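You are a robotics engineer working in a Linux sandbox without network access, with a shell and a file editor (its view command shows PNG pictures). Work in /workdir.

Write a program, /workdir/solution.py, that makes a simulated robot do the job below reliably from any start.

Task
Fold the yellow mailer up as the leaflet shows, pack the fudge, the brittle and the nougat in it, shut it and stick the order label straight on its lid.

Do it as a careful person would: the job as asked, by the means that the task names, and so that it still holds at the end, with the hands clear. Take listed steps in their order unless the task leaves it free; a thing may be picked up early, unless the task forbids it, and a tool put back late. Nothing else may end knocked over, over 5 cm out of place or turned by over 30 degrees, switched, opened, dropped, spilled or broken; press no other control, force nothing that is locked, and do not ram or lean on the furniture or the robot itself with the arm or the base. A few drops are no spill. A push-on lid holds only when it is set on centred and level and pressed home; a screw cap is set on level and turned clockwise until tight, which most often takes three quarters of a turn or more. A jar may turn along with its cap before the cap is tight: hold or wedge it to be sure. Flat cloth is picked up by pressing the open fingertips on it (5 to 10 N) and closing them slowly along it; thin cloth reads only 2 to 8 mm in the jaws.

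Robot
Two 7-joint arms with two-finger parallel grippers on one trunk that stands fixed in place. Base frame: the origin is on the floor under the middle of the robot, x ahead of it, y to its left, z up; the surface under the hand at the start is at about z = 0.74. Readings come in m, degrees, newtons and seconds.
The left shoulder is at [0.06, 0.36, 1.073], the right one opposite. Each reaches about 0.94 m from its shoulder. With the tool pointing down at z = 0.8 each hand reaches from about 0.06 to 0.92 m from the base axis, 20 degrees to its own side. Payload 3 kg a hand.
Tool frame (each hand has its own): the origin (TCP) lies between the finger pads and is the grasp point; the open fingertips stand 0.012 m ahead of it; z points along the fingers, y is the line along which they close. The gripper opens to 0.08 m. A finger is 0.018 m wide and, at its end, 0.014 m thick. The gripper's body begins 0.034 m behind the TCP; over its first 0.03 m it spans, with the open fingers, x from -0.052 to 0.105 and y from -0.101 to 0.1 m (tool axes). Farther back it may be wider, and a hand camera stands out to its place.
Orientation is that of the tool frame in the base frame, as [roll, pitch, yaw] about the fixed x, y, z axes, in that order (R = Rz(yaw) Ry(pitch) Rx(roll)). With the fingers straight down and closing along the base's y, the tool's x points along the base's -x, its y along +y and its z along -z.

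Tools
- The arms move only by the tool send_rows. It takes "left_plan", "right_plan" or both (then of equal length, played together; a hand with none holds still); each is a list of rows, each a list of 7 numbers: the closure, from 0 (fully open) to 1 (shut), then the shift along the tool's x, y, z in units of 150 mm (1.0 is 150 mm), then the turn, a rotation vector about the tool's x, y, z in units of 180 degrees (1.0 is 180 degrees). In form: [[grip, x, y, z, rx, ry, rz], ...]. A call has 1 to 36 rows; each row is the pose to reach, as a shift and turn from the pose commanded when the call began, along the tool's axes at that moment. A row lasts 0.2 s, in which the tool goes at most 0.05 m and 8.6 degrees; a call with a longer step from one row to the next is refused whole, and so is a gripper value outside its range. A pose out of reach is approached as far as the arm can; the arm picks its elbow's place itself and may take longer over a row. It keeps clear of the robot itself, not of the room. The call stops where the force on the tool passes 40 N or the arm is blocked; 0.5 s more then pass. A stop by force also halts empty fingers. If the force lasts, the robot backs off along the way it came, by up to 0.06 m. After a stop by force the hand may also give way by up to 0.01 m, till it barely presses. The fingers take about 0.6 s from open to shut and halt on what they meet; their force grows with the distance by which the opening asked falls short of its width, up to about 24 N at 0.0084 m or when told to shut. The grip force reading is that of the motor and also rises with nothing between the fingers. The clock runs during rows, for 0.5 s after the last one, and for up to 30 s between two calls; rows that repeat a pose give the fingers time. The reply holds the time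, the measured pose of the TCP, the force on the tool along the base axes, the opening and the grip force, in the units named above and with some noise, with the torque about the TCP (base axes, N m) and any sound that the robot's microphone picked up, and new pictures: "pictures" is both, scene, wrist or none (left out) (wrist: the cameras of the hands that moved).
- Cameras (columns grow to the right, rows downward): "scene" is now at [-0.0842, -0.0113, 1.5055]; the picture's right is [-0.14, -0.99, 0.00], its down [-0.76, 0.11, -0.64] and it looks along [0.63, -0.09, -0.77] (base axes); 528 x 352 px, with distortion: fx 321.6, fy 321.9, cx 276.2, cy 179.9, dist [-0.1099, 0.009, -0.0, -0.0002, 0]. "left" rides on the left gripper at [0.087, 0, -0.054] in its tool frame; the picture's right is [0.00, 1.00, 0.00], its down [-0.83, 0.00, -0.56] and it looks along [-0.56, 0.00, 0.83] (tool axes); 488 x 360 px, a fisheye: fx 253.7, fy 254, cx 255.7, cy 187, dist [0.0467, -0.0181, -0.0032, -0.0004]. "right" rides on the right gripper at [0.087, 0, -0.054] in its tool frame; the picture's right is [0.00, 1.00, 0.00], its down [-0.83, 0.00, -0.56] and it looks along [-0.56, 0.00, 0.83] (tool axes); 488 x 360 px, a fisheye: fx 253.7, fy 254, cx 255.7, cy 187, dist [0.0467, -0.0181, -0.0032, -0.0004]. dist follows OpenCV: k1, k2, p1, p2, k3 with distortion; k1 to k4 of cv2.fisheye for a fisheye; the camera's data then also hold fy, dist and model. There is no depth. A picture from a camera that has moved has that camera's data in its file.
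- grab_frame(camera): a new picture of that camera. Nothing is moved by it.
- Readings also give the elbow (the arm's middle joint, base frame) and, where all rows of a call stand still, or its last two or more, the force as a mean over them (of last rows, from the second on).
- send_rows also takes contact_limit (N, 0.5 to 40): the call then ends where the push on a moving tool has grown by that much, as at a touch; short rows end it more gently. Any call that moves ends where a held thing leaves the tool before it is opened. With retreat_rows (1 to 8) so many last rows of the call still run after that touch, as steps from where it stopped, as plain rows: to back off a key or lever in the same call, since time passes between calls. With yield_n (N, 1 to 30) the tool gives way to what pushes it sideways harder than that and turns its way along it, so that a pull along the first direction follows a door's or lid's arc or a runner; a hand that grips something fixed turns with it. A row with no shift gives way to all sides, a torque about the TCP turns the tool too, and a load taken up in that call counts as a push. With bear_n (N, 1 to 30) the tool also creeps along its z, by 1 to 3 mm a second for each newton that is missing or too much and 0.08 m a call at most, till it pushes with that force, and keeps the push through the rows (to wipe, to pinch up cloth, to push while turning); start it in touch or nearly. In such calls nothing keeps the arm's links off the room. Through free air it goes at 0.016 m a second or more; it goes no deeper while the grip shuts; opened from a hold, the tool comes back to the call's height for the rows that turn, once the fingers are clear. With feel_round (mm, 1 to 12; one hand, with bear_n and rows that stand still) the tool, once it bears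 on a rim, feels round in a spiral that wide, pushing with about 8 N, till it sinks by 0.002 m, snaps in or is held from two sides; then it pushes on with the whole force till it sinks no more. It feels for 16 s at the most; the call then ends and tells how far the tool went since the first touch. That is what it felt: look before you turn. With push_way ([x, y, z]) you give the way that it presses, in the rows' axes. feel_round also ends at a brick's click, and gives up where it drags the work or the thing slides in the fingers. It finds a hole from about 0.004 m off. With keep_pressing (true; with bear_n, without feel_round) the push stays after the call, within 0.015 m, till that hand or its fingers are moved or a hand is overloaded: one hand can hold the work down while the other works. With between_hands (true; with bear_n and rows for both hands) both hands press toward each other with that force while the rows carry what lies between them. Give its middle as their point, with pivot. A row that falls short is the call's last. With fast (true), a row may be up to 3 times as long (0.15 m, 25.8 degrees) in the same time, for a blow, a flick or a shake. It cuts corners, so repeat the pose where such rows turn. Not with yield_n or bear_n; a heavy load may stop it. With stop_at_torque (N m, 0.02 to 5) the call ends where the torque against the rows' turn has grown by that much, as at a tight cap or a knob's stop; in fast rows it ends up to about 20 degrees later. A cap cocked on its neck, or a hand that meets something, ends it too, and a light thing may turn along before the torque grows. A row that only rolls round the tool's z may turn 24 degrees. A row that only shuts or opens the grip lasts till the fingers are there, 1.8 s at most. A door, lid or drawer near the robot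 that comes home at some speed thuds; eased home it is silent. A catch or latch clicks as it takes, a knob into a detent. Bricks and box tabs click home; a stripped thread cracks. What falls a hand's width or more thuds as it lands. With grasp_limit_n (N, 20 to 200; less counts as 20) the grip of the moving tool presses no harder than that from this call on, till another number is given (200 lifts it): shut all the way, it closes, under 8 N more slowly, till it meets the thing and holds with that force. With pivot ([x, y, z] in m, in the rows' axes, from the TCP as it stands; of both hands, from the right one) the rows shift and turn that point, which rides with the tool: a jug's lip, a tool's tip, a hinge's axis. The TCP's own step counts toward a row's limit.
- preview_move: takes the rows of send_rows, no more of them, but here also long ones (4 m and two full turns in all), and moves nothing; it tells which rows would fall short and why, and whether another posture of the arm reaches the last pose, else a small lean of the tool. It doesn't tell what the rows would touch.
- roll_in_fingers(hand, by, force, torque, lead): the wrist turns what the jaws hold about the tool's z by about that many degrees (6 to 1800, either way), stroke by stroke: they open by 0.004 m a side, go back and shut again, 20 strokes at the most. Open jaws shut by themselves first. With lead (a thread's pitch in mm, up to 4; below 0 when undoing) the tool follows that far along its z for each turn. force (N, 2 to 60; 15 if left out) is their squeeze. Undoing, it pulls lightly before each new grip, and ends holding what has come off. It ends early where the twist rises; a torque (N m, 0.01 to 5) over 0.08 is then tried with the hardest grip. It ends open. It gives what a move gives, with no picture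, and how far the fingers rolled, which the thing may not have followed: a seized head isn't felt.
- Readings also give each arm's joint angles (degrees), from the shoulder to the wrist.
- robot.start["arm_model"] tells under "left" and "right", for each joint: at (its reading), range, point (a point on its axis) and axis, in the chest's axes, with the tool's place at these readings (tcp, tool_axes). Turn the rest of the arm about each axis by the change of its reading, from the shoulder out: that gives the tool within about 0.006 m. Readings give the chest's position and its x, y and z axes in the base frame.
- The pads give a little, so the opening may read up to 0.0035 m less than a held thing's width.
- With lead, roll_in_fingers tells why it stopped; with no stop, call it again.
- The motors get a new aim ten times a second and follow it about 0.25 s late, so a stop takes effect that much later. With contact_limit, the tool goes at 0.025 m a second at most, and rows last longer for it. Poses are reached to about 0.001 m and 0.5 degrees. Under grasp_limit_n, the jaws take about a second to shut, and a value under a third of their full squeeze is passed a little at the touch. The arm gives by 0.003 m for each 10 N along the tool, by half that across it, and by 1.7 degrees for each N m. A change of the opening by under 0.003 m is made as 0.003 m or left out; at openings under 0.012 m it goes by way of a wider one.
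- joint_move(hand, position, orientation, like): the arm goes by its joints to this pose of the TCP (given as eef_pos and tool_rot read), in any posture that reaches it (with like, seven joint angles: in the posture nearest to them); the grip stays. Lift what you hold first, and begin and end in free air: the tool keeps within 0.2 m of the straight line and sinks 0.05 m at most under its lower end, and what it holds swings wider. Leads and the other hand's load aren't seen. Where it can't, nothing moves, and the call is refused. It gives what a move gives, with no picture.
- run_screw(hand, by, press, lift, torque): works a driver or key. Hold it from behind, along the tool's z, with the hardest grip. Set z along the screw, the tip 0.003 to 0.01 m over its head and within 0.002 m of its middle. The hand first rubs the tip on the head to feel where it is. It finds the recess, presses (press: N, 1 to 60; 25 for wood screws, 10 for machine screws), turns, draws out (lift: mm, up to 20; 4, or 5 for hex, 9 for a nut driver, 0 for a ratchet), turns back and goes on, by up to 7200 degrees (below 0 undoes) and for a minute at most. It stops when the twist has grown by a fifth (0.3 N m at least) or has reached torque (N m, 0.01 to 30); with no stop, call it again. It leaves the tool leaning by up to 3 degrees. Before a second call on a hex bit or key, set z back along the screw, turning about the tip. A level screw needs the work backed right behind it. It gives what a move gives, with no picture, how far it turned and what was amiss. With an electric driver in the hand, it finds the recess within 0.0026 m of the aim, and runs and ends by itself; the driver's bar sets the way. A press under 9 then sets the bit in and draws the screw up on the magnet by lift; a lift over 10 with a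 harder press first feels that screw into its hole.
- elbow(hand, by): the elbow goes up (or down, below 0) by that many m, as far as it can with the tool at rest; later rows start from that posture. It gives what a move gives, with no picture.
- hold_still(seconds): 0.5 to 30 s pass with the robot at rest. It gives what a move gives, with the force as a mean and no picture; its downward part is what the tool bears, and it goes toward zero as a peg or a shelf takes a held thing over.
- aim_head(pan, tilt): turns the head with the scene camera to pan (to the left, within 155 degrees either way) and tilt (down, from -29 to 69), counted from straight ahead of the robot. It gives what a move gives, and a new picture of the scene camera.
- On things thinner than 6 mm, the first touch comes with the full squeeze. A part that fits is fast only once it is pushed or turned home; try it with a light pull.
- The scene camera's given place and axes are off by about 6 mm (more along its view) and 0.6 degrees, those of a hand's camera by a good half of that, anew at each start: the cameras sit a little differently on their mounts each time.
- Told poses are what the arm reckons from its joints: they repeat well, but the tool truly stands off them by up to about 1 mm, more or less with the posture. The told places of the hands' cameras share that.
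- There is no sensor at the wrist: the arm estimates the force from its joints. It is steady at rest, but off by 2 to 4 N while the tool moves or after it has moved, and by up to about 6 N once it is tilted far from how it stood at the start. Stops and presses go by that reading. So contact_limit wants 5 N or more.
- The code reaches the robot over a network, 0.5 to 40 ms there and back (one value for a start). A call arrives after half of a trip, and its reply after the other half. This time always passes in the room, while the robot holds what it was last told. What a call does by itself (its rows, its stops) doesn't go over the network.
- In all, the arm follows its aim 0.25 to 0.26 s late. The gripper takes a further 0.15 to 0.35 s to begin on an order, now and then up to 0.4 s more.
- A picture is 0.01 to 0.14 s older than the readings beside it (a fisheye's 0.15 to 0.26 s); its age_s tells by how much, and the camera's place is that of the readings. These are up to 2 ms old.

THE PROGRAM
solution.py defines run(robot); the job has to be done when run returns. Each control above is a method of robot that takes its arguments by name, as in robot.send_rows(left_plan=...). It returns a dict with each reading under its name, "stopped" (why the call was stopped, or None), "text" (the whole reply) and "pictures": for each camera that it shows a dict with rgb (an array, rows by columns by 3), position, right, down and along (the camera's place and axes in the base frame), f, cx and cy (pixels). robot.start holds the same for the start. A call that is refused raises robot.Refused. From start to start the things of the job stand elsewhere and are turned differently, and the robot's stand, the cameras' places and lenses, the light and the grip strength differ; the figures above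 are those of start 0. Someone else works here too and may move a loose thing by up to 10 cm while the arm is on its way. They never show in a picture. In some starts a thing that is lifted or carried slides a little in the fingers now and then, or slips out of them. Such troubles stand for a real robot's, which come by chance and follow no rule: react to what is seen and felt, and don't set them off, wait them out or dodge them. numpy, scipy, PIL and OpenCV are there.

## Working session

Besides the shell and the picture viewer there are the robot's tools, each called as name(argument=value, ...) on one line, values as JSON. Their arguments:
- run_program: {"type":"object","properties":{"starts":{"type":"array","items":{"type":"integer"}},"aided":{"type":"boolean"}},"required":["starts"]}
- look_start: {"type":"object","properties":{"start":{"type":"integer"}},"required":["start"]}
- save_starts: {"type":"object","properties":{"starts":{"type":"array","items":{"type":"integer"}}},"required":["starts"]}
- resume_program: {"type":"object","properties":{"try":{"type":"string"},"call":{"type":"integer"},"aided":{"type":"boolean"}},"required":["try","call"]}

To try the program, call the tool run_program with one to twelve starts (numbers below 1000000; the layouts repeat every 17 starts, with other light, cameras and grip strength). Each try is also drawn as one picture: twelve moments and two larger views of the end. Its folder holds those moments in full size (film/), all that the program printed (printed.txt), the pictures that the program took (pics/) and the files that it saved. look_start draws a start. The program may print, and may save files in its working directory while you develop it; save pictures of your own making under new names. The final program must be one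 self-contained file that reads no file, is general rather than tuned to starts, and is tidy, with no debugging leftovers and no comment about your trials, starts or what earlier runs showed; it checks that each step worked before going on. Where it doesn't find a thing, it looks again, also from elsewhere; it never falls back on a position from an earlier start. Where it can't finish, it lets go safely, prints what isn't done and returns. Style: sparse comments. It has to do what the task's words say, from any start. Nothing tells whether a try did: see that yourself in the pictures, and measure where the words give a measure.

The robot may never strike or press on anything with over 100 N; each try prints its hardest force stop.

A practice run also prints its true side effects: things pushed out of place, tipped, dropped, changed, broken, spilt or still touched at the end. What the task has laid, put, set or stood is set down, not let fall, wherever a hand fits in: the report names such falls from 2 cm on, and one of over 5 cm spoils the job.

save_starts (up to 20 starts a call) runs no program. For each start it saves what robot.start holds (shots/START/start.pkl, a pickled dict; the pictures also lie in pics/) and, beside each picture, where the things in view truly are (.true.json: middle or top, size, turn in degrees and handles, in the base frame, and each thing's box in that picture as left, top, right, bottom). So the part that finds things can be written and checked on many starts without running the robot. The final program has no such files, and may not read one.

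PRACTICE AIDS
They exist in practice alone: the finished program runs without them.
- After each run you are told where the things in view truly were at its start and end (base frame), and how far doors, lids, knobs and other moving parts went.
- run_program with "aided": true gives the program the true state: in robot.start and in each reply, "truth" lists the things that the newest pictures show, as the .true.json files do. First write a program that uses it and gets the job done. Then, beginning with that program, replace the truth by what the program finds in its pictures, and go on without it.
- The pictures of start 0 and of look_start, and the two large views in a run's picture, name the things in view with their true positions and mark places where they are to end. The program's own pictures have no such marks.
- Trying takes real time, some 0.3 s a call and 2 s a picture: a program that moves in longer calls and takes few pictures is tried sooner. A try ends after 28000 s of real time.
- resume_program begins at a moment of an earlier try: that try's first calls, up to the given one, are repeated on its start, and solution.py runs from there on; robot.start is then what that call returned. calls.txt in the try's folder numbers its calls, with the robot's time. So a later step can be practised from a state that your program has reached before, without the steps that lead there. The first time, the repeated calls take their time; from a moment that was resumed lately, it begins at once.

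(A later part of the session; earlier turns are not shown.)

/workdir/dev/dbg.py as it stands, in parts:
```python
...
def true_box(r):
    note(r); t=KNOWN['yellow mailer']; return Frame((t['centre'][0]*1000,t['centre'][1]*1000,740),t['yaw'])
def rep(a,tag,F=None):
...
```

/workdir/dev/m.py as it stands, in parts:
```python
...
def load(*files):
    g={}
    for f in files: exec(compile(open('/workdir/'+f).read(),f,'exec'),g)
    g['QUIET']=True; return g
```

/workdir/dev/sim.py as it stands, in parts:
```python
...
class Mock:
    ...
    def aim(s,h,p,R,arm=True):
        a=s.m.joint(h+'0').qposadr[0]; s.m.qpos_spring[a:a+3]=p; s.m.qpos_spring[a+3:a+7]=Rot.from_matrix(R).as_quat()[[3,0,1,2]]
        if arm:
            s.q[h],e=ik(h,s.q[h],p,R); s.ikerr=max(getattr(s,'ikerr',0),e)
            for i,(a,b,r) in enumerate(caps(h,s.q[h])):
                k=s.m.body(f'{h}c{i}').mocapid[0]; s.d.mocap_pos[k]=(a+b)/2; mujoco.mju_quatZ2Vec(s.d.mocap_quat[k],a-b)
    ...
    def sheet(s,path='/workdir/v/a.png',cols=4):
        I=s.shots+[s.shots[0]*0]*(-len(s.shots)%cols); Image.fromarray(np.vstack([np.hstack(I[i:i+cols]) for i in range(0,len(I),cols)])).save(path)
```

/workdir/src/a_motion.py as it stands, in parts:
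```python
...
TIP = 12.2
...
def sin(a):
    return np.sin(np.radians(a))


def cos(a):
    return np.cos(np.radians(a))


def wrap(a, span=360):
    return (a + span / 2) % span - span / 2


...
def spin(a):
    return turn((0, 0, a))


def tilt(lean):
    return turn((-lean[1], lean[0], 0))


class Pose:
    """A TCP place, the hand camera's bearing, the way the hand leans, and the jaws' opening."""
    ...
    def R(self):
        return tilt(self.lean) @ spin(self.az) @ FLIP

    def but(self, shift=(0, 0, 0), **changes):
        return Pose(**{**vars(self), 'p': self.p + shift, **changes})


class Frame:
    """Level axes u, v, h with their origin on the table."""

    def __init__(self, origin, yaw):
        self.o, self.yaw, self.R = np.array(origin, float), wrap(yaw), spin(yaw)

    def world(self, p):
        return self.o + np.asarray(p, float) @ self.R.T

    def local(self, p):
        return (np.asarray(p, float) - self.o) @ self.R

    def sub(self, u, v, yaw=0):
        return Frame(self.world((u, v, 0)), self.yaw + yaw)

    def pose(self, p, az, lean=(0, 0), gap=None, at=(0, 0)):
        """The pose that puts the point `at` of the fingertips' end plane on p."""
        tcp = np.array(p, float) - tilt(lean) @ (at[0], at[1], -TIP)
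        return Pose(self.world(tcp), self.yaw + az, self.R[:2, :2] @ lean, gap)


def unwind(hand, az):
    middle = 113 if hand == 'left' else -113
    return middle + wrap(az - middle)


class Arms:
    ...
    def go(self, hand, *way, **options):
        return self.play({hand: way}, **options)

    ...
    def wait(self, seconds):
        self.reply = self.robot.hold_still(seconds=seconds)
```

```bash
cd /workdir; cat dev/sim.py; cat dev/t2.py; cat dev/m.py; cat lg; ls dev src
```

```text
"""Rough local stand-in for the robot and the mailer (development only)."""
import numpy as np, mujoco, pickle, cv2, copy
from scipy.spatial.transform import Rotation as Rot
from PIL import Image
S0=pickle.load(open('/workdir/shots/0/start.pkl','rb')); AM=S0['arm_model']
T=1.4
def V(a): return ' '.join(f'{x/1000:.5f}' for x in np.ravel(a))
def fk(h,q):
    a=AM[h]; R=np.eye(3); t=np.array([0,0,1.073]); P=[]; A=[]
    for i in range(7):
        p=np.array(a['point'][i]); ax=np.array(a['axis'][i]); ax=ax/np.linalg.norm(ax)
        P.append(R@p+t); A.append(R@ax)
        r=cv2.Rodrigues(ax*np.radians(q[i]-a['at'][i]))[0]; t=t+R@(p-r@p); R=R@r
    return R@np.array(a['tcp'])+t,R@np.array(a['tool_axes']).T,np.array(P),np.array(A)
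def ik(h,q,p,R,n=2):
    lim=np.array(AM[h]['range'])
    for _ in range(n):
        p0,R0,P,A=fk(h,q); e=np.r_[p-p0,0.3*cv2.Rodrigues(R@R0.T)[0].ravel()]
        J=np.vstack([np.cross(A,p0-P).T,0.3*A.T]); Ji=J.T@np.linalg.inv(J@J.T+1e-5*np.eye(6))
        z=np.zeros(7); z[2]=-0.01*np.radians(q[2]); z+=0.1*np.radians(np.maximum(0,lim[:,0]+15-q)-np.maximum(0,q-lim[:,1]+15))
        q=np.clip(q+np.clip(np.degrees(Ji@e+z-Ji@(J@z)),-8,8),lim[:,0],lim[:,1])
    return q,np.linalg.norm(e)
def caps(h,q):
    p,R,P,A=fk(h,q); z=R[:,2]; w=P[5]; f=-A[4]*np.sign(A[4]@(P[3]-w))*-1
    f=(P[3]-w); f=A[4]*np.sign(A[4]@f); s=A[5]*(1 if h=='left' else 1)*SIDE
    return [(P[0],P[2],65),(P[3]-A[3]*.05,P[3]+A[3]*.05,62),(w+f*.33,w+f*.21,58),(w+f*.2+s*.07,w+s*.085,32),(w-s*.01,w+s*.06,50),(w,p-z*.207,50),(p-z*.21,p-z*.135,47)]
SIDE=1
def prism(name,pts): return f'<mesh name="{name}" vertex="{V([[x,y,z] for x,y in pts for z in (-T,T)])}"/>'
EAR=[(95,62.5),(145,62.5),(149,65),(149,99),(124,114),(95,115.5)]
WING=[(87,120),(100,123),(112,132),(125,150),(135,168),(135,207),(87,224)]
FLAP=[(-81,232.7),(81,232.7),(81,266),(75,279),(62,285.5),(-62,285.5),(-75,279),(-81,266)]
def rect(u0,u1,v0,v1): return [(u0,v0),(u1,v0),(u1,v1),(u0,v1)]
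def mir(P,su,sv): return [(su*u,sv*v) for u,v in P]
def panels():
    D={'floor':(None,None,None,rect(-98.3,98.3,-58.9,58.9),0),
       'front wall':('floor',(0,-58.9),(-1,0),rect(-94.9,94.9,-117.3,-58.9),190),
       'back wall':('floor',(0,58.9),(1,0),rect(-94.9,94.9,58.9,118.4),190),
       'lid':('back wall',(0,118.4),(1,0),rect(-87,87,118.4,232.7),174),
       'tuck flap':('lid',(0,232.7),(1,0),FLAP,162)}
    for n,s in (('left',-1),('right',1)):
        ax=(0,-s)
        D[n+' front ear']=('front wall',(s*94.9,-89),ax,mir(EAR,s,-1),55)
        D[n+' back ear']=('back wall',(s*94.9,89),ax,mir(EAR,s,1),55)
        D[n+' lid wing']=('lid',(s*87,174),ax,mir(WING,s,1),104)
        D[n+' outer wall']=('floor',(s*98.3,0),ax,mir(rect(98.3,157.4,-60,60),s,1),120)
        D[n+' wall top']=(n+' outer wall',(s*157.4,0),ax,mir(rect(157.4,164.1,-56,56),s,1),112)
        D[n+' inner wall']=(n+' wall top',(s*164.1,0),ax,mir([(164.1,-56),(220.5,-53),(220.5,53),(164.1,56)],s,1),112)
    return D
D=panels()
def hand_xml(h,ct,ca):
    g=f'contype="{ct}" conaffinity="{ca}"'; x=''
    for s,n in ((1,'a'),(-1,'b')):
        x+=f'''<body name="{h}{n}" gravcomp="1"><joint name="{h}{n}" type="slide" axis="0 {s} 0" range="-0.0012 0.04" solreflimit=".003 1" solimplimit=".995 .9995 .001" damping="60" armature="0.1"/>
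        <geom name="{h}.tip{n}" type="box" size="{V([8.75,7.25,9.25])}" pos="{V([0,s*7.25,2.75])}" {g} rgba=".15 .15 .15 1" mass=".02"/>
        <geom name="{h}.diag{n}" type="box" size="{V([8.75,3.5,11.75])}" pos="{V([0,s*15.9,-14.15])}" euler="{s*30} 0 0" {g} mass=".01"/>
        <geom name="{h}.mount{n}" type="box" size="{V([11,7.5,10])}" pos="{V([0,s*18.5,-31.5])}" {g} mass=".01"/></body>'''
    return f'''<body name="{h}" gravcomp="1"><inertial pos="0.01 0 -0.05" mass="2" diaginertia=".02 .02 .02"/>
    {''.join(f'<joint name="{h}{i}" type="slide" axis="{a}" stiffness="{k}" damping="150"/>' for i,(a,k) in enumerate((("1 0 0",2200),("0 1 0",2200),("0 0 1",2500))))}
    <joint name="{h}r" type="ball" stiffness="34" damping="1.0"/>
    <geom name="{h}.body" type="mesh" mesh="body" {g}/><geom name="{h}.box" type="box" size="{V([16,18,27])}" pos="{V([-36,0,-72])}" {g} rgba=".2 .2 .2 1"/>
    <geom name="{h}.cam" type="box" size="{V([19,21,20])}" pos="{V([86,0,-55])}" {g} rgba=".2 .2 .2 1"/><geom name="{h}.bracket" type="box" size="{V([25,10,10])}" pos="{V([50,0,-80])}" {g} rgba=".2 .2 .2 1"/>{x}</body>'''
def build(centre,yaw,edge,sweets,feeder):
    def body(n):
        par,piv,ax,P,L=D[n]
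        j='<freejoint name="floor"/>' if par is None else f'<joint name="{n}" pos="{V([*piv,0])}" axis="{ax[0]} {ax[1]} 0" range="-25 {92 if "top" in n or "inner" in n else 141}" damping="{L*2e-5}" armature="2e-5" frictionloss="{L*1.2e-5}" solreflimit=".004 1" solimplimit=".99 .999 .001"/>'
        at=f'pos="{centre[0]} {centre[1]} {0.74+T/1000}" euler="0 0 {yaw}"' if par is None else ''
        return f'<body name="{n}" {at}>{j}<geom name="{n}" type="mesh" mesh="{n}" density="170" rgba=".9 .7 .1 1" contype="1" conaffinity="15"/>'+''.join(body(k) for k in D if D[k][0]==n)+'</body>'
    hull=[[sx*x,sy*y,z] for x,y,z in ((15,100,-34),(26,100,-50),(31,97,-75),(31,90,-100)) for sx in(1,-1) for sy in (1,-1)]
    arms=''.join(f'<body name="{h}c{i}" mocap="true"><geom name="{h}.arm{i}" type="capsule" size="{c[2]/1000} {np.linalg.norm(c[0]-c[1])/2}" contype="0" conaffinity="1" rgba=".85 .85 .9 1" group="{1 if i>2 else 2}"/></body>' for h in('left','right') for i,c in enumerate(caps(h,AM[h]['at'])))
    sw=''.join(f'<body name="{n}" pos="{p[0]} {p[1]} .7486" euler="0 0 {p[2]}"><freejoint/><geom name="{n}" type="box" size="{V([L/2,20,8.5])}" mass=".04" rgba="{c} 1" contype="1" conaffinity="15"/></body>' for (n,L,c),p in zip((('fudge',74,'.6 .1 .1'),('brittle',70,'.9 .4 .1'),('nougat',66,'.1 .5 .2')),sweets))
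    ex=''.join(f'<exclude body1="{s} outer wall" body2="{s} inner wall"/><exclude body1="floor" body2="{s} inner wall"/><exclude body1="floor" body2="{s} wall top"/>' for s in('left','right'))
    eq=''.join(f'<joint joint1="{s} wall top" joint2="{s} inner wall" solref=".004 1" solimp=".99 .999 .001"/><joint joint1="{s}a" joint2="{s}b" solref=".004 1" solimp=".99 .999 .001"/>' for s in('left','right'))
    ac=''.join(f'<position name="{h}{n}" joint="{h}{n}" kp="5700" forcerange="-24 24"/>' for h in('left','right') for n in 'ab')
    return f'''<mujoco><option timestep=".001" integrator="implicitfast" cone="elliptic" impratio="30" noslip_iterations="4"><flag multiccd="enable"/></option>
    <default><geom solref=".003 1" solimp=".995 .9995 .001" friction=".6" rgba=".8 .8 .8 1"/></default>
    <asset>{''.join(prism(n,D[n][3]) for n in D)}<mesh name="body" vertex="{V(hull)}"/></asset>
    <worldbody><geom name="table" type="box" size=".38 .7 .02" pos="{edge+.38} 0 .72" rgba=".3 .45 .65 1" contype="8" conaffinity="7"/>
    <geom name="feeder" type="box" size=".06 .059 .0375" pos="{feeder[0]} {feeder[1]} .7775" euler="0 0 {feeder[2]}" rgba=".1 .1 .1 1" contype="8" conaffinity="7"/>
    {body('floor')}{sw}{hand_xml('left',2,13)}{hand_xml('right',4,11)}{arms}</worldbody><contact>{ex}</contact><equality>{eq}</equality><actuator>{ac}</actuator></mujoco>'''
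class Refused(Exception): pass
class Mock:
    Refused=Refused
    def __init__(s,centre=(0.55,0.1),yaw=180,edge=0.33,sweets=((.45,.55,90),(.55,.55,90),(.65,.55,90)),feeder=(0.6,-0.45,-90),angles={},verbose=True):
        s.m=m=mujoco.MjModel.from_xml_string(build(centre,yaw,edge,sweets,feeder)); s.d=mujoco.MjData(m); s.verbose=verbose
        s.J=[n for n in D if n!='floor']; s.jid=np.array([m.joint(n).id for n in s.J]); s.adr=m.jnt_qposadr[s.jid]
        s.k0=np.array([D[n][4] for n in s.J])*2.8e-3; s.mx=np.zeros(len(s.J)); s.rest=s.mx.copy(); s.lock={}
        for n,(a,mx) in angles.items():
            i=s.J.index(n); s.d.qpos[s.adr[i]]=np.radians(a); s.mx[i]=mx; s.rest[i]=max(0,.62*(mx-12))
        s.q={h:np.array(AM[h]['at'],float) for h in('left','right')}; s.cmd={}; s.g={h:0. for h in s.q}; s.gn=dict(s.g); s.shots=[]
        for h in s.q:
            p,R=fk(h,s.q[h])[:2]; s.cmd[h]=(p,Rot.from_matrix(R).as_matrix()); s.aim(h,*s.cmd[h]); a=m.joint(h+'0').qposadr[0]
            s.d.qpos[a:a+7]=m.qpos_spring[a:a+7]; s.d.qpos[a+7:a+9]=.04
        s.touch={}; s.gap=(9,''); s.ikerr=0; s.run(.3); s.start=s.reply()
    def aim(s,h,p,R,arm=True):
        a=s.m.joint(h+'0').qposadr[0]; s.m.qpos_spring[a:a+3]=p; s.m.qpos_spring[a+3:a+7]=Rot.from_matrix(R).as_quat()[[3,0,1,2]]
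        if arm:
            s.q[h],e=ik(h,s.q[h],p,R); s.ikerr=max(getattr(s,'ikerr',0),e)
            for i,(a,b,r) in enumerate(caps(h,s.q[h])):
                k=s.m.body(f'{h}c{i}').mocapid[0]; s.d.mocap_pos[k]=(a+b)/2; mujoco.mju_quatZ2Vec(s.d.mocap_quat[k],a-b)
    def tick(s):
        m,d=s.m,s.d; th=np.degrees(d.qpos[s.adr]); s.mx=np.maximum(s.mx,th); tg=.65*(th-12)
        s.rest=np.maximum(np.maximum(s.rest,.8*tg),s.rest+(tg-s.rest)*.01/1.8)
        m.jnt_stiffness[s.jid]=s.k0*np.clip(1-(s.mx-20)/75,.22,1); m.qpos_spring[s.adr]=np.radians(s.rest)
        for n in('left','right'):
            I=[s.J.index(n+k) for k in(' outer wall',' wall top',' inner wall')]
            if np.all(np.abs(th[I]-90)<4): s.lock[n]=1
            if n in s.lock: m.jnt_stiffness[s.jid[I]]=8; m.qpos_spring[s.adr[I]]=np.pi/2; m.dof_damping[m.jnt_dofadr[s.jid[I]]]=.05
            s.gn[n]+=np.clip(s.g[n]-s.gn[n],-.017,.017)
            for f in 'ab': d.actuator(n+f).ctrl=.04*(1-s.gn[n])-(.005 if s.gn[n]>.999 else 0)
        mujoco.mj_step(m,d,10)
    def look(s):
        m,d=s.m,s.d; f=np.zeros(6); F={h:np.zeros(3) for h in s.q}
        for i in range(d.ncon):
            a,b=m.geom(d.contact.geom1[i]).name,m.geom(d.contact.geom2[i]).name
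            if '.' in a or '.' in b:
                mujoco.mj_contactForce(m,d,i,f); w=d.contact.frame[i].reshape(3,3).T@f[:3]
                for n,sg in((a,-1),(b,1)):
                    if '.' in n and 'arm' not in n: F[n.split('.')[0]]+=sg*w
                if '.' not in a: a,b=b,a
                k=a[0].upper()+a[a.index('.'):]+'>'+b; s.touch[k]=max(s.touch.get(k,0),f[0])
        s.F=F; return max(np.linalg.norm(x) for x in F.values())
    def clearance(s):
        for a in('body','box','cam','arm2','arm3','arm4','arm5','arm6'):
            for b in('body','box','cam','arm2','arm3','arm4','arm5','arm6'):
                x=mujoco.mj_geomDistance(s.m,s.d,s.m.geom('left.'+a).id,s.m.geom('right.'+b).id,.06,None)
                if x!=0 and x<s.gap[0]: s.gap=(x,a+'/'+b)
    def run(s,t):
        for _ in range(int(t*100)): s.tick()
        s.look()
    def pose(s,h): return s.d.body(h).xpos.copy(),s.d.body(h).xmat.reshape(3,3).copy()
    def reply(s,stopped=None):
        r={'stopped':stopped,'text':'','time_s':round(s.d.time,1),'pictures':{}}
        for h in s.q:
            p,R=s.pose(h); gap=s.d.joint(h+'a').qpos[0]*2
            r.update({h+'_eef_pos':p.tolist(),h+'_tool_rot':Rot.from_matrix(R).as_euler('xyz',degrees=True).tolist(),h+'_contact_force':s.F[h].tolist(),h+'_finger_gap':max(0,round(gap,4)),h+'_grip_force':abs(s.d.actuator(h+'a').force[0]),h+'_joint angles':np.round(s.q[h]).tolist()})
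        def th(n,name):
            b=s.d.body(n); R=b.xmat.reshape(3,3)
            return {'name':name,'centre':np.round(b.xpos,4).tolist(),'yaw':round(np.degrees(np.arctan2(R[1,0],R[0,0])),1),'tilt':round(np.degrees(np.arccos(min(1,R[2,2]))))}
        r['truth']=[th('floor','yellow mailer')]+[th(n,n) for n in('fudge','brittle','nougat')]+[{'name':'yellow mailer '+n,'now':round(np.degrees(s.d.qpos[a]),1)} for n,a in zip(s.J,s.adr)]
        return r
    def notes(s):
        t=' '.join(f'{k}:{v:.1f}' for k,v in s.touch.items() if '.tip' not in k or 'table' in k or 'feeder' in k or v>8)
        if s.gap[0]<.03: t+=f' GAP {s.gap[0]*1000:.0f} {s.gap[1]}'
        if s.ikerr>.004: t+=f' IK {s.ikerr*1000:.0f}'
        s.touch={}; s.gap=(9,''); s.ikerr=0; return t
    def send_rows(s,left_plan=None,right_plan=None,fast=False,**kw):
        P={}
        for h,rows in(('left',left_plan),('right',right_plan)):
            if rows:
                p,R=s.cmd[h]; P[h]=[(p,R,s.g[h])]+[(p+R@np.array(r[1:4])*.15,R@Rot.from_rotvec(np.array(r[4:])*np.pi).as_matrix(),r[0]) for r in rows]
        n=len(next(iter(P.values())))-1; stopped=None
        for i in range(n):
            dr={h:cv2.Rodrigues(P[h][i][1].T@P[h][i+1][1])[0] for h in P}
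            for h in P:
                if np.linalg.norm(P[h][i][0]-P[h][i+1][0])>.0501*(3 if fast else 1) or np.linalg.norm(dr[h])>.1505*(3 if fast else 1) and np.linalg.norm(dr[h][:2])>1e-3: raise Refused('long row')
            for k in range(1,21):
                for h in P:
                    s.g[h]=P[h][i][2] if k<20 else P[h][i+1][2]
                    s.cmd[h]=(P[h][i][0]+(P[h][i+1][0]-P[h][i][0])*k/20,P[h][i][1]@cv2.Rodrigues(dr[h]*k/20)[0]); s.aim(h,*s.cmd[h],arm=k%4==0)
                s.tick()
                if k%4==0 and s.look()>40: stopped='force'; break
            s.clearance()
            if stopped: break
        if stopped:
            for h in s.q: s.cmd[h]=s.pose(h); s.aim(h,*s.cmd[h])
        s.run(.5); return s.reply(stopped)
    def hold_still(s,seconds): s.run(seconds); return s.reply()
    def preview_move(s,**k): return {'text':'every row is in reach'}
    def shot(s,tag='',az=-60,el=25,dist=.75,at=(0,0,.05),size=(400,300),arms=False):
        m,d=s.m,s.d; R=d.body('floor').xmat.reshape(3,3); a=np.arctan2(R[1,0],R[0,0]); c=d.body('floor').xpos+Rot.from_euler('z',a).apply(at); a+=np.radians(az); e=np.radians(el)
        f=-np.array([np.cos(a)*np.cos(e),np.sin(a)*np.cos(e),np.sin(e)]); r=np.cross(f,[0,0,1]); r/=np.linalg.norm(r); dn=np.cross(f,r); W,H=size
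        x,y=np.meshgrid((np.arange(W)-W/2)/W*.6,(np.arange(H)-H/2)/W*.6); v=(f+x[...,None]*r+y[...,None]*dn).reshape(-1,3); v/=np.linalg.norm(v,axis=1)[:,None]
        gid=np.zeros(W*H,np.int32); ds=np.zeros(W*H); nr=np.zeros(W*H*3)
        mujoco.mj_multiRay(m,d,c-f*dist,v.ravel(),np.array([1,1,arms,0,0,0],np.uint8),1,-1,gid,ds,nr,W*H,5.)
        nr=nr.reshape(-1,3); L=-f*.6+dn*-.6+r*.5; sh=.55+.45*np.abs(nr@L/np.linalg.norm(L)); im=np.where(gid[:,None]>=0,m.geom_rgba[gid,:3]*sh[:,None],1).reshape(H,W,3); g=gid.reshape(H,W)
        im[1:][g[1:]!=g[:-1]]*=.45; im[:,1:][g[:,1:]!=g[:,:-1]]*=.45
        im=(im*255).astype(np.uint8).copy(); cv2.putText(im,tag,(4,14),0,.5,(200,0,0),1); s.shots.append(im)
    def sheet(s,path='/workdir/v/a.png',cols=4):
        I=s.shots+[s.shots[0]*0]*(-len(s.shots)%cols); Image.fromarray(np.vstack([np.hstack(I[i:i+cols]) for i in range(0,len(I),cols)])).save(path)
from m import *
g=load('src/a_motion.py','dev/dbg.py','dev/f4.py')
r=Mock(centre=(.63,0),yaw=-172,feeder=(.5,-.42,-90)); r.view=dict(az=180,el=15,dist=.95,at=(0,.07,.08)); g['run'](r); r.sheet(cols=5)
import sys,warnings; sys.path.insert(0,'/workdir/dev')
import sim
from sim import Mock
def load(*files):
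    g={}
    for f in files: exec(compile(open('/workdir/'+f).read(),f,'exec'),g)
    g['QUIET']=True; return g
#!/bin/bash
# lg START [p]: log of the latest run on that start (p: with hand positions)
d=$(ls -d /workdir/runs/*_start$1 | tail -1); echo $d
if [ "$2" = p ]; then cut -c1-230 $d/log.txt; else sed -E 's/ g[0-9.]+\/[0-9]+//g; s/ ([LR])\[[^]]*\] F/ \1/g' $d/log.txt | cut -c1-200; fi
dev:
dbg.py
e1.py
e10.py
e11.py
e12.py
e13.py
e14.py
e15.py
e16.py
e2.py
e3.py
e4.py
e5.py
e6.py
e7.py
e8.py
e9.py
exp.py
f1.py
f2.py
f3.py
f4.py
lib0.py
m.py
r.py
sim.py
t0.py
t1.py
t2.py
top.py
vis.py

src:
a_motion.py
```

```bash
cd /workdir; ls runs | tail -5; ls runs/030_start9 runs/030_start9/film; ls v | head -50; cat runs/030_start9/log.txt | tail -5 | cut -c1-250
```

```text
028_start9
029_start43
029_start9
030_start43
030_start9
runs/030_start9:
calls.txt
film
film.png
log.txt
pics
printed.txt
solution.py

runs/030_start9/film:
00_0s.png
01_6s.png
02_16s.png
03_22s.png
04_36s.png
05_44s.png
06_56s.png
07_64s.png
08_75s.png
09_83s.png
10_95s.png
11_95s.png
a.png
all.png
b.png
left.png
right.png
scene.png
b125! 77.3 tf=1.4 l=16 rfe=-1.0 fw=78 [631,-3,742 y-172.0 t0]  L[185.7,1.3,16.4] F[1.3,-3.1,12.8] g69.9/0 R[1.5,-41.6,177.3] F[-1.2,1.8,-0.9] g39.9/0  
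b155! 79.0 tf=1.4 rbe=-1.8 l=26 fw=78 rfe=-1.0 [631,-3,742 y-172.0 t0]  L[185.7,1.4,16.4] F[1.1,-2.9,13.2] g69.9/0 R[1.1,-109.9,96.9] F[-1.1,1.9,0.6] g39.9/0  
held 83.5 tf=1.4 rbe=-3.9 l=25 fw=78 rfe=-1.0 [631,-3,742 y-172.0 t0]  L[185.6,1.4,16.4] F[0.6,-3.5,13.0] g69.9/0 R[1.5,-110.5,97.0] F[-1.7,0.4,0.7] g39.9/0  
off! 88.1 rfe=-1.0 rbe=-1.1 tf=1.4 l=11 bw=77 [631,-3,741 y-172.0 t0]  L[185.6,1.4,16.4] F[0.7,-3.8,13.0] g69.9/0 R[1.7,179.2,182.5] F[-1.4,0.1,-1.1] g39.9/0  
end! 94.7 tf=1.4 l=11 rfe=-1.0 rbe=-1.1 bw=77 [631,-3,742 y-172.0 t0]  L[186.0,0.7,116.3] F[-0.8,-0.4,2.2] g69.9/0 R[1.4,179.0,182.3] F[-0.5,0.5,-1.5] g39.9/0  
```

View /workdir/runs/030_start9/film/a.png

```text
The path /workdir/runs/030_start9/film/a.png does not exist. Please provide a valid path.
```

View /workdir/v/all.png

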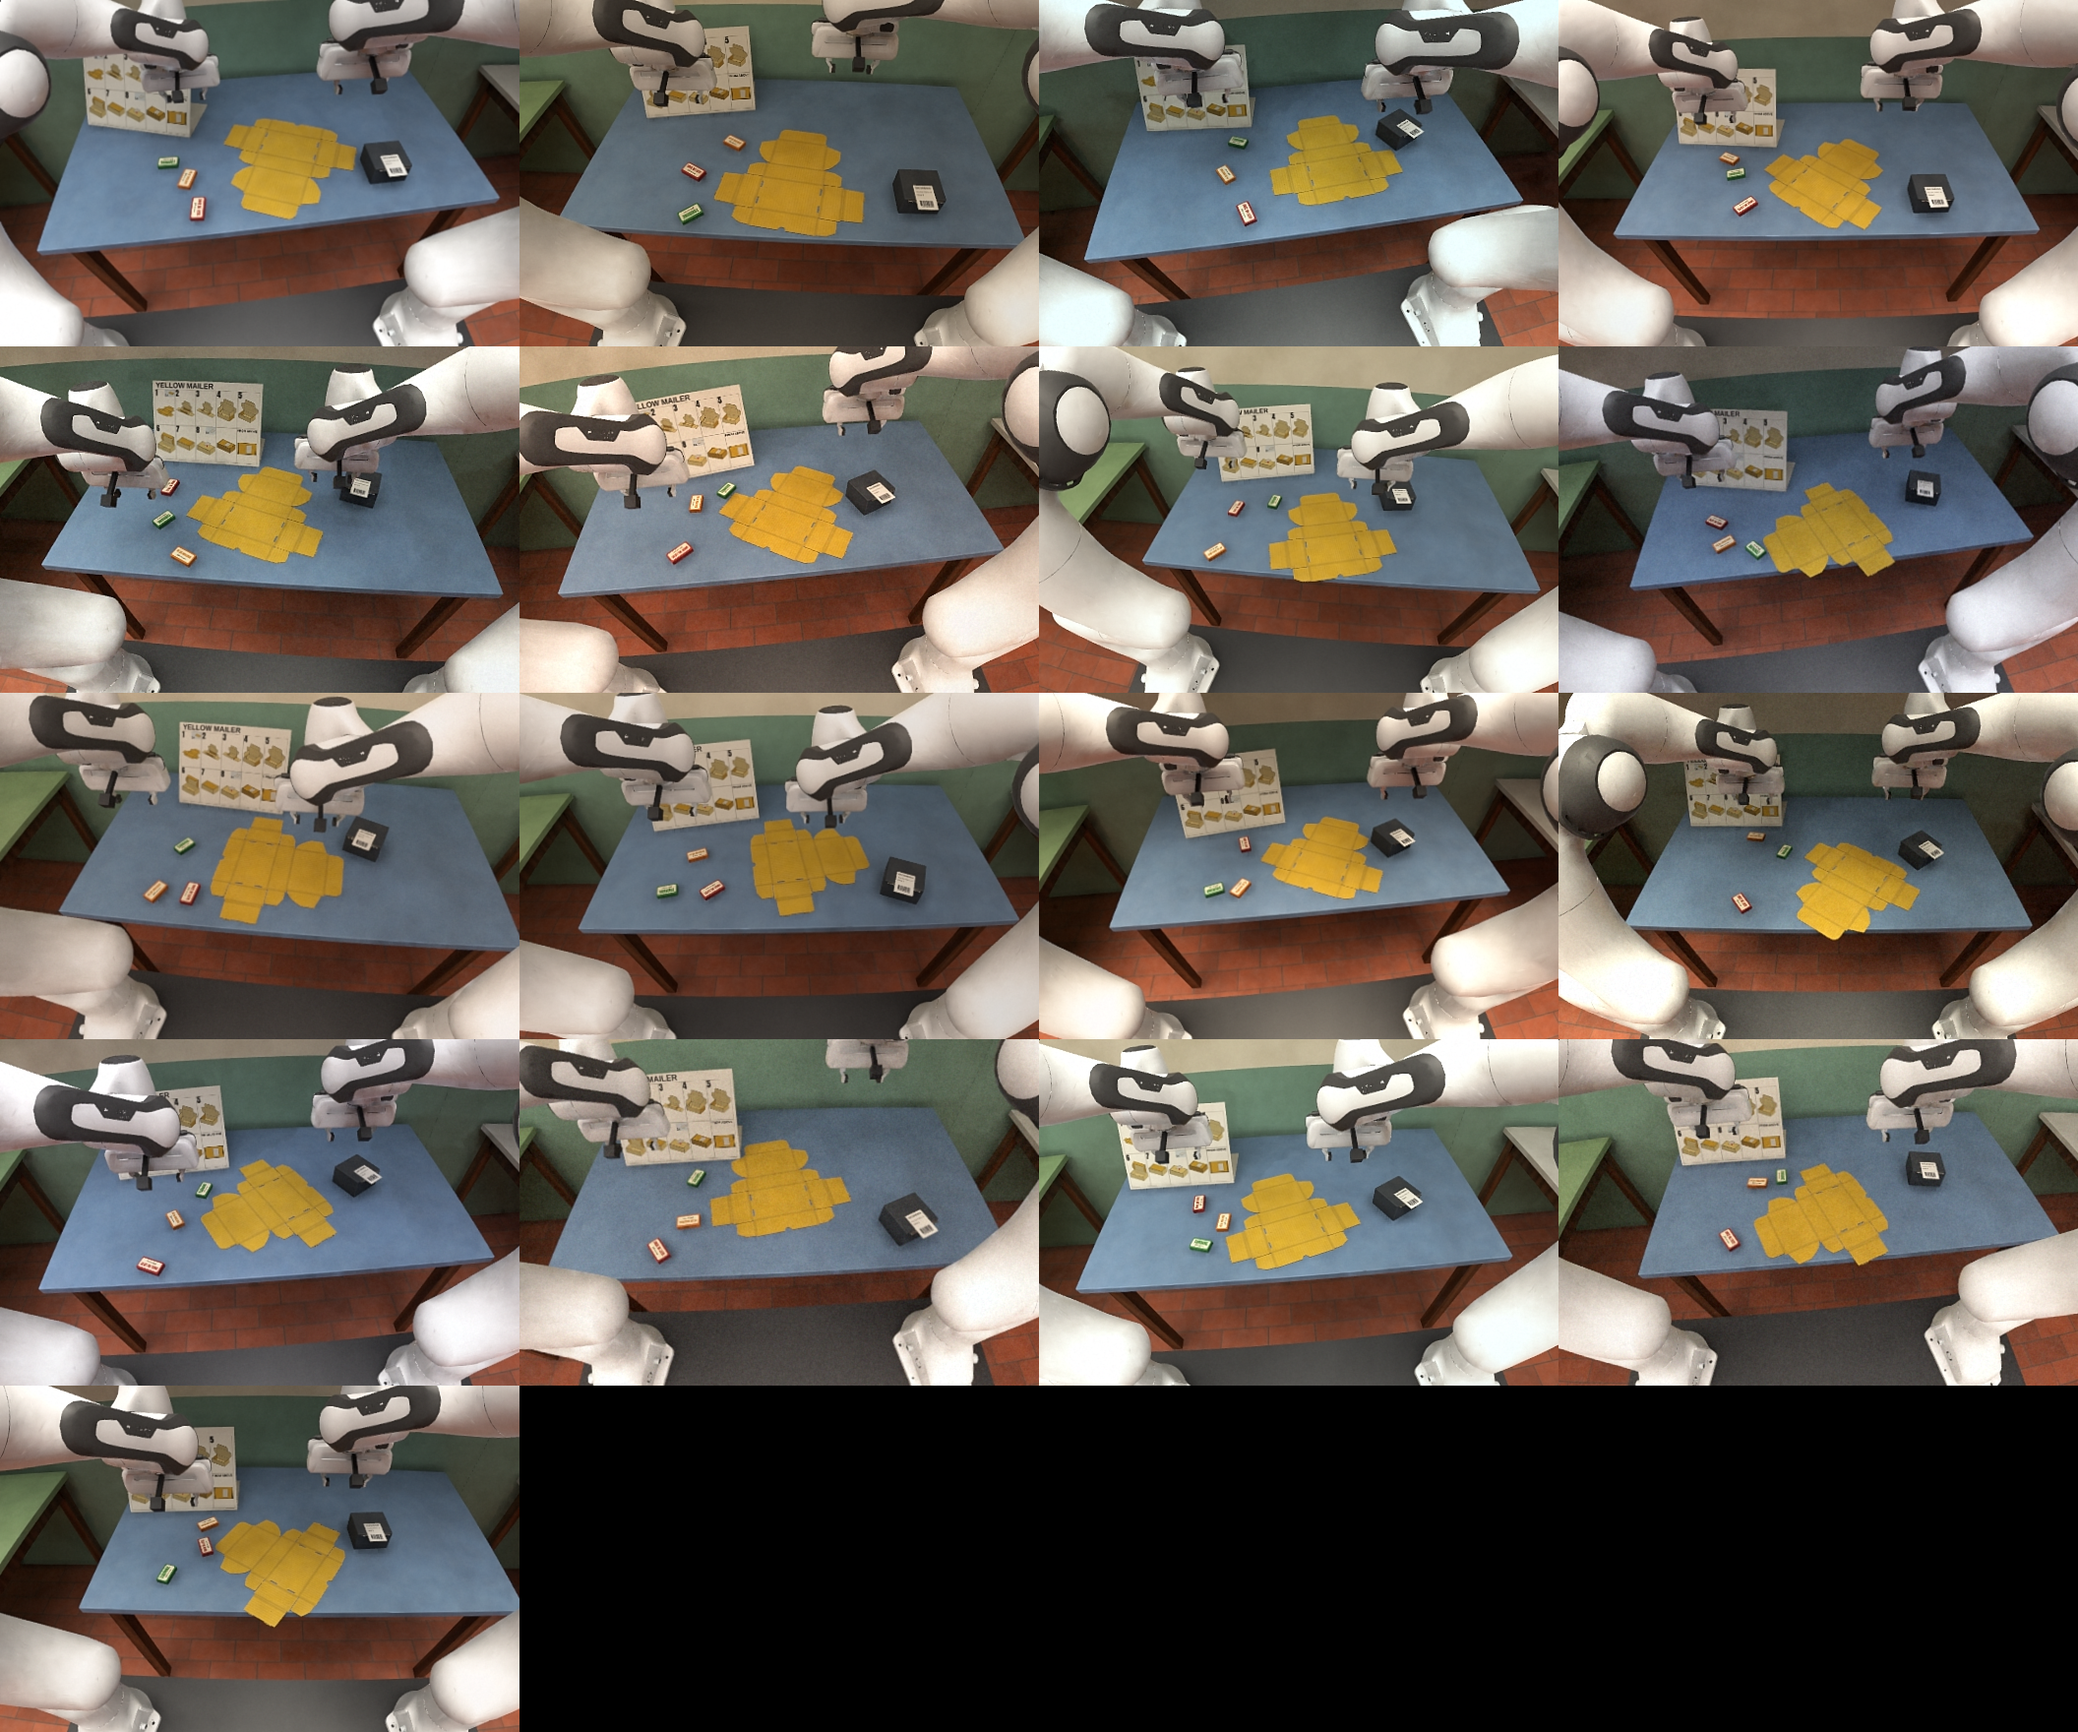

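```bash
cd /workdir; python - <<'E'
s=open('src/a_motion.py').read()
old=s[s.index('class Frame:'):s.index('def unwind')]
new='''class Frame:
    """Level axes u, v, h with their origin on the table; with side = -1 the u axis is mirrored."""

    def __init__(self, origin, yaw, side=1):
        self.o, self.yaw, self.side = np.array(origin, float), wrap(yaw), side
        self.R = spin(yaw) * (side, 1, 1)

    def world(self, p):
        return self.o + np.asarray(p, float) @ self.R.T

    def local(self, p):
        return (np.asarray(p, float) - self.o) @ self.R

    def sub(self, u, v, yaw=0):
        return Frame(self.world((u, v, 0)), self.yaw + self.side * yaw, self.side)

    def half(self, side):
        return Frame(self.o, self.yaw, side)

    def pose(self, p, az, lean=(0, 0), gap=None, at=(0, 0)):
        """The pose that puts the point `at` of the fingertips' end plane on p."""
        tcp = np.array(p, float) - tilt(lean) @ (at[0], at[1], -TIP)
        return Pose(self.world(tcp), self.yaw + (az if self.side > 0 else 180 - az), self.R[:2, :2] @ lean, gap)


'''
open('src/a_motion.py','w').write(s.replace(old,new))
E
cat > dev/g1.py <<'E'
HAND = {1: 'right', -1: 'left'}
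def arc(a0, a1, by=8):
    return np.linspace(a0, a1, int(np.ceil(abs(a1 - a0) / by)) + 1)

def clamp(B, side, h=22, gap=0):
    return B.half(side).pose((65, -58.9, h), 0, (0, 0), gap)

def hold(a, B, side, press=3):
    hand = HAND[side]
    a.go(hand, clamp(B, side, 90, 40).but(B.R @ (0, -4, 0)), clamp(B, side, 22, 40).but(B.R @ (0, -4, 0)))
    a.go(hand, clamp(B, side, 22, 14), clamp(B, side), clamp(B, side), clamp(B, side))
    if press: a.go(hand, clamp(B, side, 22 - press), step=2)

def release(a, B, side):
    hand = HAND[side]
    a.go(hand, clamp(B, side), clamp(B, side, 22, 30), clamp(B, side, 22, 30), clamp(B, side, 100, 30))

def carry(a, B, G, side):
    hold(a, B, side, 0); rep(a, 'pinched!')
    a.go(HAND[side], *[clamp(Frame(B.o + t * (G.o - B.o), B.yaw + t * wrap(G.yaw - B.yaw)), side) for t in np.linspace(0, 1, 6)], step=20, swing=5)

def ear_pose(S, back, t, r, h, az, lean, wall=90):
    """Shut fingers behind an ear that stands at the angle t, touching it at the height h + 10."""
    k = -1 if back else 1
    along, push = np.array([cos(t), k * sin(t)]), np.array([-sin(t), k * cos(t)])
    x = np.array([cos(az), sin(az)])
    reach = 8.75 * abs(push @ x) + 13.3 * abs(push[0] * x[1] - push[1] * x[0]) + 1.4
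    p = np.array([94.9, -k * 58.9]) + r * along - reach * push
    p[1] -= k * (h + 10) * cos(wall)
    return S.pose((*(p - 10 * sin(np.array(lean))), h), az, lean, 0)

def ears(a, B, side):
    S, hand = B.half(side), HAND[side]
    f = lambda t: ear_pose(S, False, t, 34, 27, -90, (np.interp(t, (60, 140), (0, 14)), 0))
    a.go(hand, f(-20).but((0, 0, 80)), f(-20)); rep(a, 'fe!')
    for t0, t1 in ((-20, 90), (90, 142)):
        a.go(hand, *map(f, arc(t0, t1, 10)[1:])); rep(a, 'fe%d!' % t1)
    a.wait(3)
    a.go(hand, *map(f, arc(130, 60, 12)), f(60).but((0, 0, 60))); rep(a, 'fe off!')
    b = lambda t: ear_pose(S, True, t, np.interp(t, (0, 60), (48, 38)), 30, np.interp(t, (15, 95), (0, -90)),
                           (np.interp(t, (15, 95, 140), (25, 5, 12)), np.interp(t, (15, 95), (0, -7))), 80)
    a.go(hand, b(-15).but(S.R @ (60, -100, 50)), b(-15).but(S.R @ (60, 0, 20)), b(-15)); rep(a, 'be!')
    for t0, t1 in ((-15, 45), (45, 90), (90, 142)):
        a.go(hand, *map(b, arc(t0, t1, 8)[1:])); rep(a, 'be%d!' % t1)
    a.wait(3)
    a.go(hand, *map(b, arc(130, 75, 12)), b(75).but(S.R @ (40, -10, 70))); rep(a, 'be off!')

def run(robot):
    a = Arms(robot); B = true_box(a.reply); rep(a, 'start')
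    up = a.aim['right'].but((0, -60, 60))
    a.go('right', up, Pose((520, -330, 1000), -90)); a.go('left', a.aim['left'].but((0, 0, 40)))
    G = Frame((620, 0, 740), -90)
    carry(a, B, G, -1); rep(a, 'carried!')
    a.go('left', clamp(G, -1, 19), step=2); rep(a, 'pressed')
    ears(a, G, 1)
E
cat > dev/t3.py <<'E'
from m import *
g=load('src/a_motion.py','dev/dbg.py','dev/g1.py')
r=Mock(centre=(.63,0),yaw=-172,feeder=(.5,-.376,-112),angles={'front wall':(79,140),'back wall':(78,138),'lid':(11,29)}); r.view=dict(az=-50,el=35,dist=.7,at=(0.04,0,.06)); g['run'](r); r.sheet(cols=4)
E
cd dev; time python t3.py
```

```text
start 0.3 fw=79 bw=78 l=11 [630,-0,742 y-172.0 t0]   
pinched! 11.0 fw=90 bw=76 l=10 [630,-0,742 y-172.0 t0]  L[-65.0,-58.9,34.2] F[0.1,-0.0,0.0] g2.8/24  
carried! 15.7 fw=86 bw=75 l=10 row=-0.6 [620,-0,746 y-90.0 t4]  L[-65.3,-58.8,34.2] F[-0.1,0.3,-0.1] g2.8/24  L.tipa>front wall:23.4 L.tipb>front wall:21.3
pressed 16.6 fw=87 bw=75 l=10 [620,0,744 y-89.9 t3]  L[-65.1,-58.8,31.2] F[0.1,-0.3,-0.0] g2.8/24  L.body>front wall:0.5
fe! 19.7 fw=87 bw=75 l=10 [620,0,744 y-89.9 t3]  L[-65.1,-58.8,31.2] F[0.1,-0.3,-0.0] g2.8/24 R[121.9,-84.0,39.2] F[0.0,0.0,0.0] g0.0/22  L.body>front wall:0.5
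fe90! 22.4 fw=88 bw=76 l=10 rfe=80 row=-0.6 [632,15,745 y-79.4 t3]  L[-65.4,-58.7,31.3] F[-5.7,3.7,0.3] g5.8/24 R[118.5,-60.6,39.0] F[6.0,-3.6,-0.3] g0.0/22  L.tipa>front wall:34.4 L.tipb>front wall:30.5 L.body>front wall:24.0 R.mounta>right front ear:8.0
fe142! 24.1 fw=90 bw=76 l=10 low=2.5 lwt=0.7 liw=0.7 rfe=77 row=-0.7 [631,30,748 y-76.7 t3]  L[-63.6,-58.8,29.8] F[-28.8,3.5,-3.6] g6.7/24 R[110.8,-61.5,40.9] F[28.8,-3.2,5.0] g0.0/22  L.body>front wall:20.7 L.tipa>front wall:23.3 L.tipb>front wall:17.7 R.mounta>right front ear:30.5
fe off! 29.4 fw=88 bw=76 l=10 low=1.4 rfe=44 row=-0.7 [620,4,746 y-89.9 t2]  L[-60.9,-58.9,31.2] F[-0.1,-0.0,-0.0] g2.8/24 R[131.0,-38.4,99.2] F[0.0,0.0,0.0] g0.0/22  L.body>front wall:5.4 L.tipa>front wall:24.7 L.tipb>front wall:28.6 R.mounta>right front ear:26.9 GAP 28 box/body
be! 33.7 fw=88 bw=81 l=11 low=1.6 rfe=43 rlw=3.4 row=-0.6 [624,10,746 y-86.4 t2]  L[-61.0,-58.9,31.1] F[-3.6,0.0,-0.2] g3.6/24 R[154.6,81.2,41.1] F[3.8,0.0,0.1] g0.0/22  L.tipa>front wall:29.3 L.tipb>front wall:21.0 L.body>front wall:8.9 R.box>right lid wing:5.6
be45! 36.6 fw=87 bw=64 l=10 rfe=43 rbe=51 rlw=6 [621,6,744 y-89.5 t3]  L[-60.3,-59.0,31.3] F[-0.8,0.2,0.1] g2.9/24 R[142.7,46.3,41.7] F[1.1,-0.1,-0.2] g0.0/22  L.body>front wall:20.7 L.tipa>front wall:28.9 L.tipb>front wall:17.4 R.box>right lid wing:6.4 R.diaga>right back ear:2.0
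be90! 39.5 fw=87 bw=61 l=10 rfe=43 rbe=88 rlw=6 [621,5,744 y-89.7 t3]  L[-60.4,-59.0,31.3] F[-0.2,0.2,0.1] g2.9/24 R[116.1,26.0,42.3] F[0.0,0.0,0.0] g0.0/22  L.body>front wall:18.5 L.tipa>front wall:31.0 L.tipb>front wall:30.0 R.diaga>right back ear:3.5
be142! 41.4 fw=88 bw=68 l=10 low=-0.5 rfe=43 rbe=133 rlw=6 [621,6,744 y-89.7 t2]  L[-60.2,-58.9,31.0] F[-0.9,0.5,-0.7] g2.8/24 R[81.7,27.9,42.3] F[1.1,-0.7,1.1] g0.0/22  L.body>front wall:17.2 L.tipa>front wall:32.9 L.tipb>front wall:28.6 R.diaga>right back ear:1.8 R.cam>front wall:2.8 GAP 19 arm5/arm3
be off! 46.9 fw=88 bw=76 l=10 rfe=43 rbe=78 rlw=6 [620,5,744 y-89.9 t3]  L[-60.1,-58.8,31.2] F[-0.2,-0.1,-0.0] g2.8/24 R[165.3,22.7,112.0] F[0.0,0.0,0.0] g0.0/22  L.body>front wall:11.7 L.tipa>front wall:16.0 L.tipb>front wall:15.6 R.cam>front wall:0.9 R.diaga>right back ear:0.5 R.box>right lid wing:0.3 GAP 25 arm5/arm3
real	0m12.630s
user	0m12.594s
sys	0m0.123s
```

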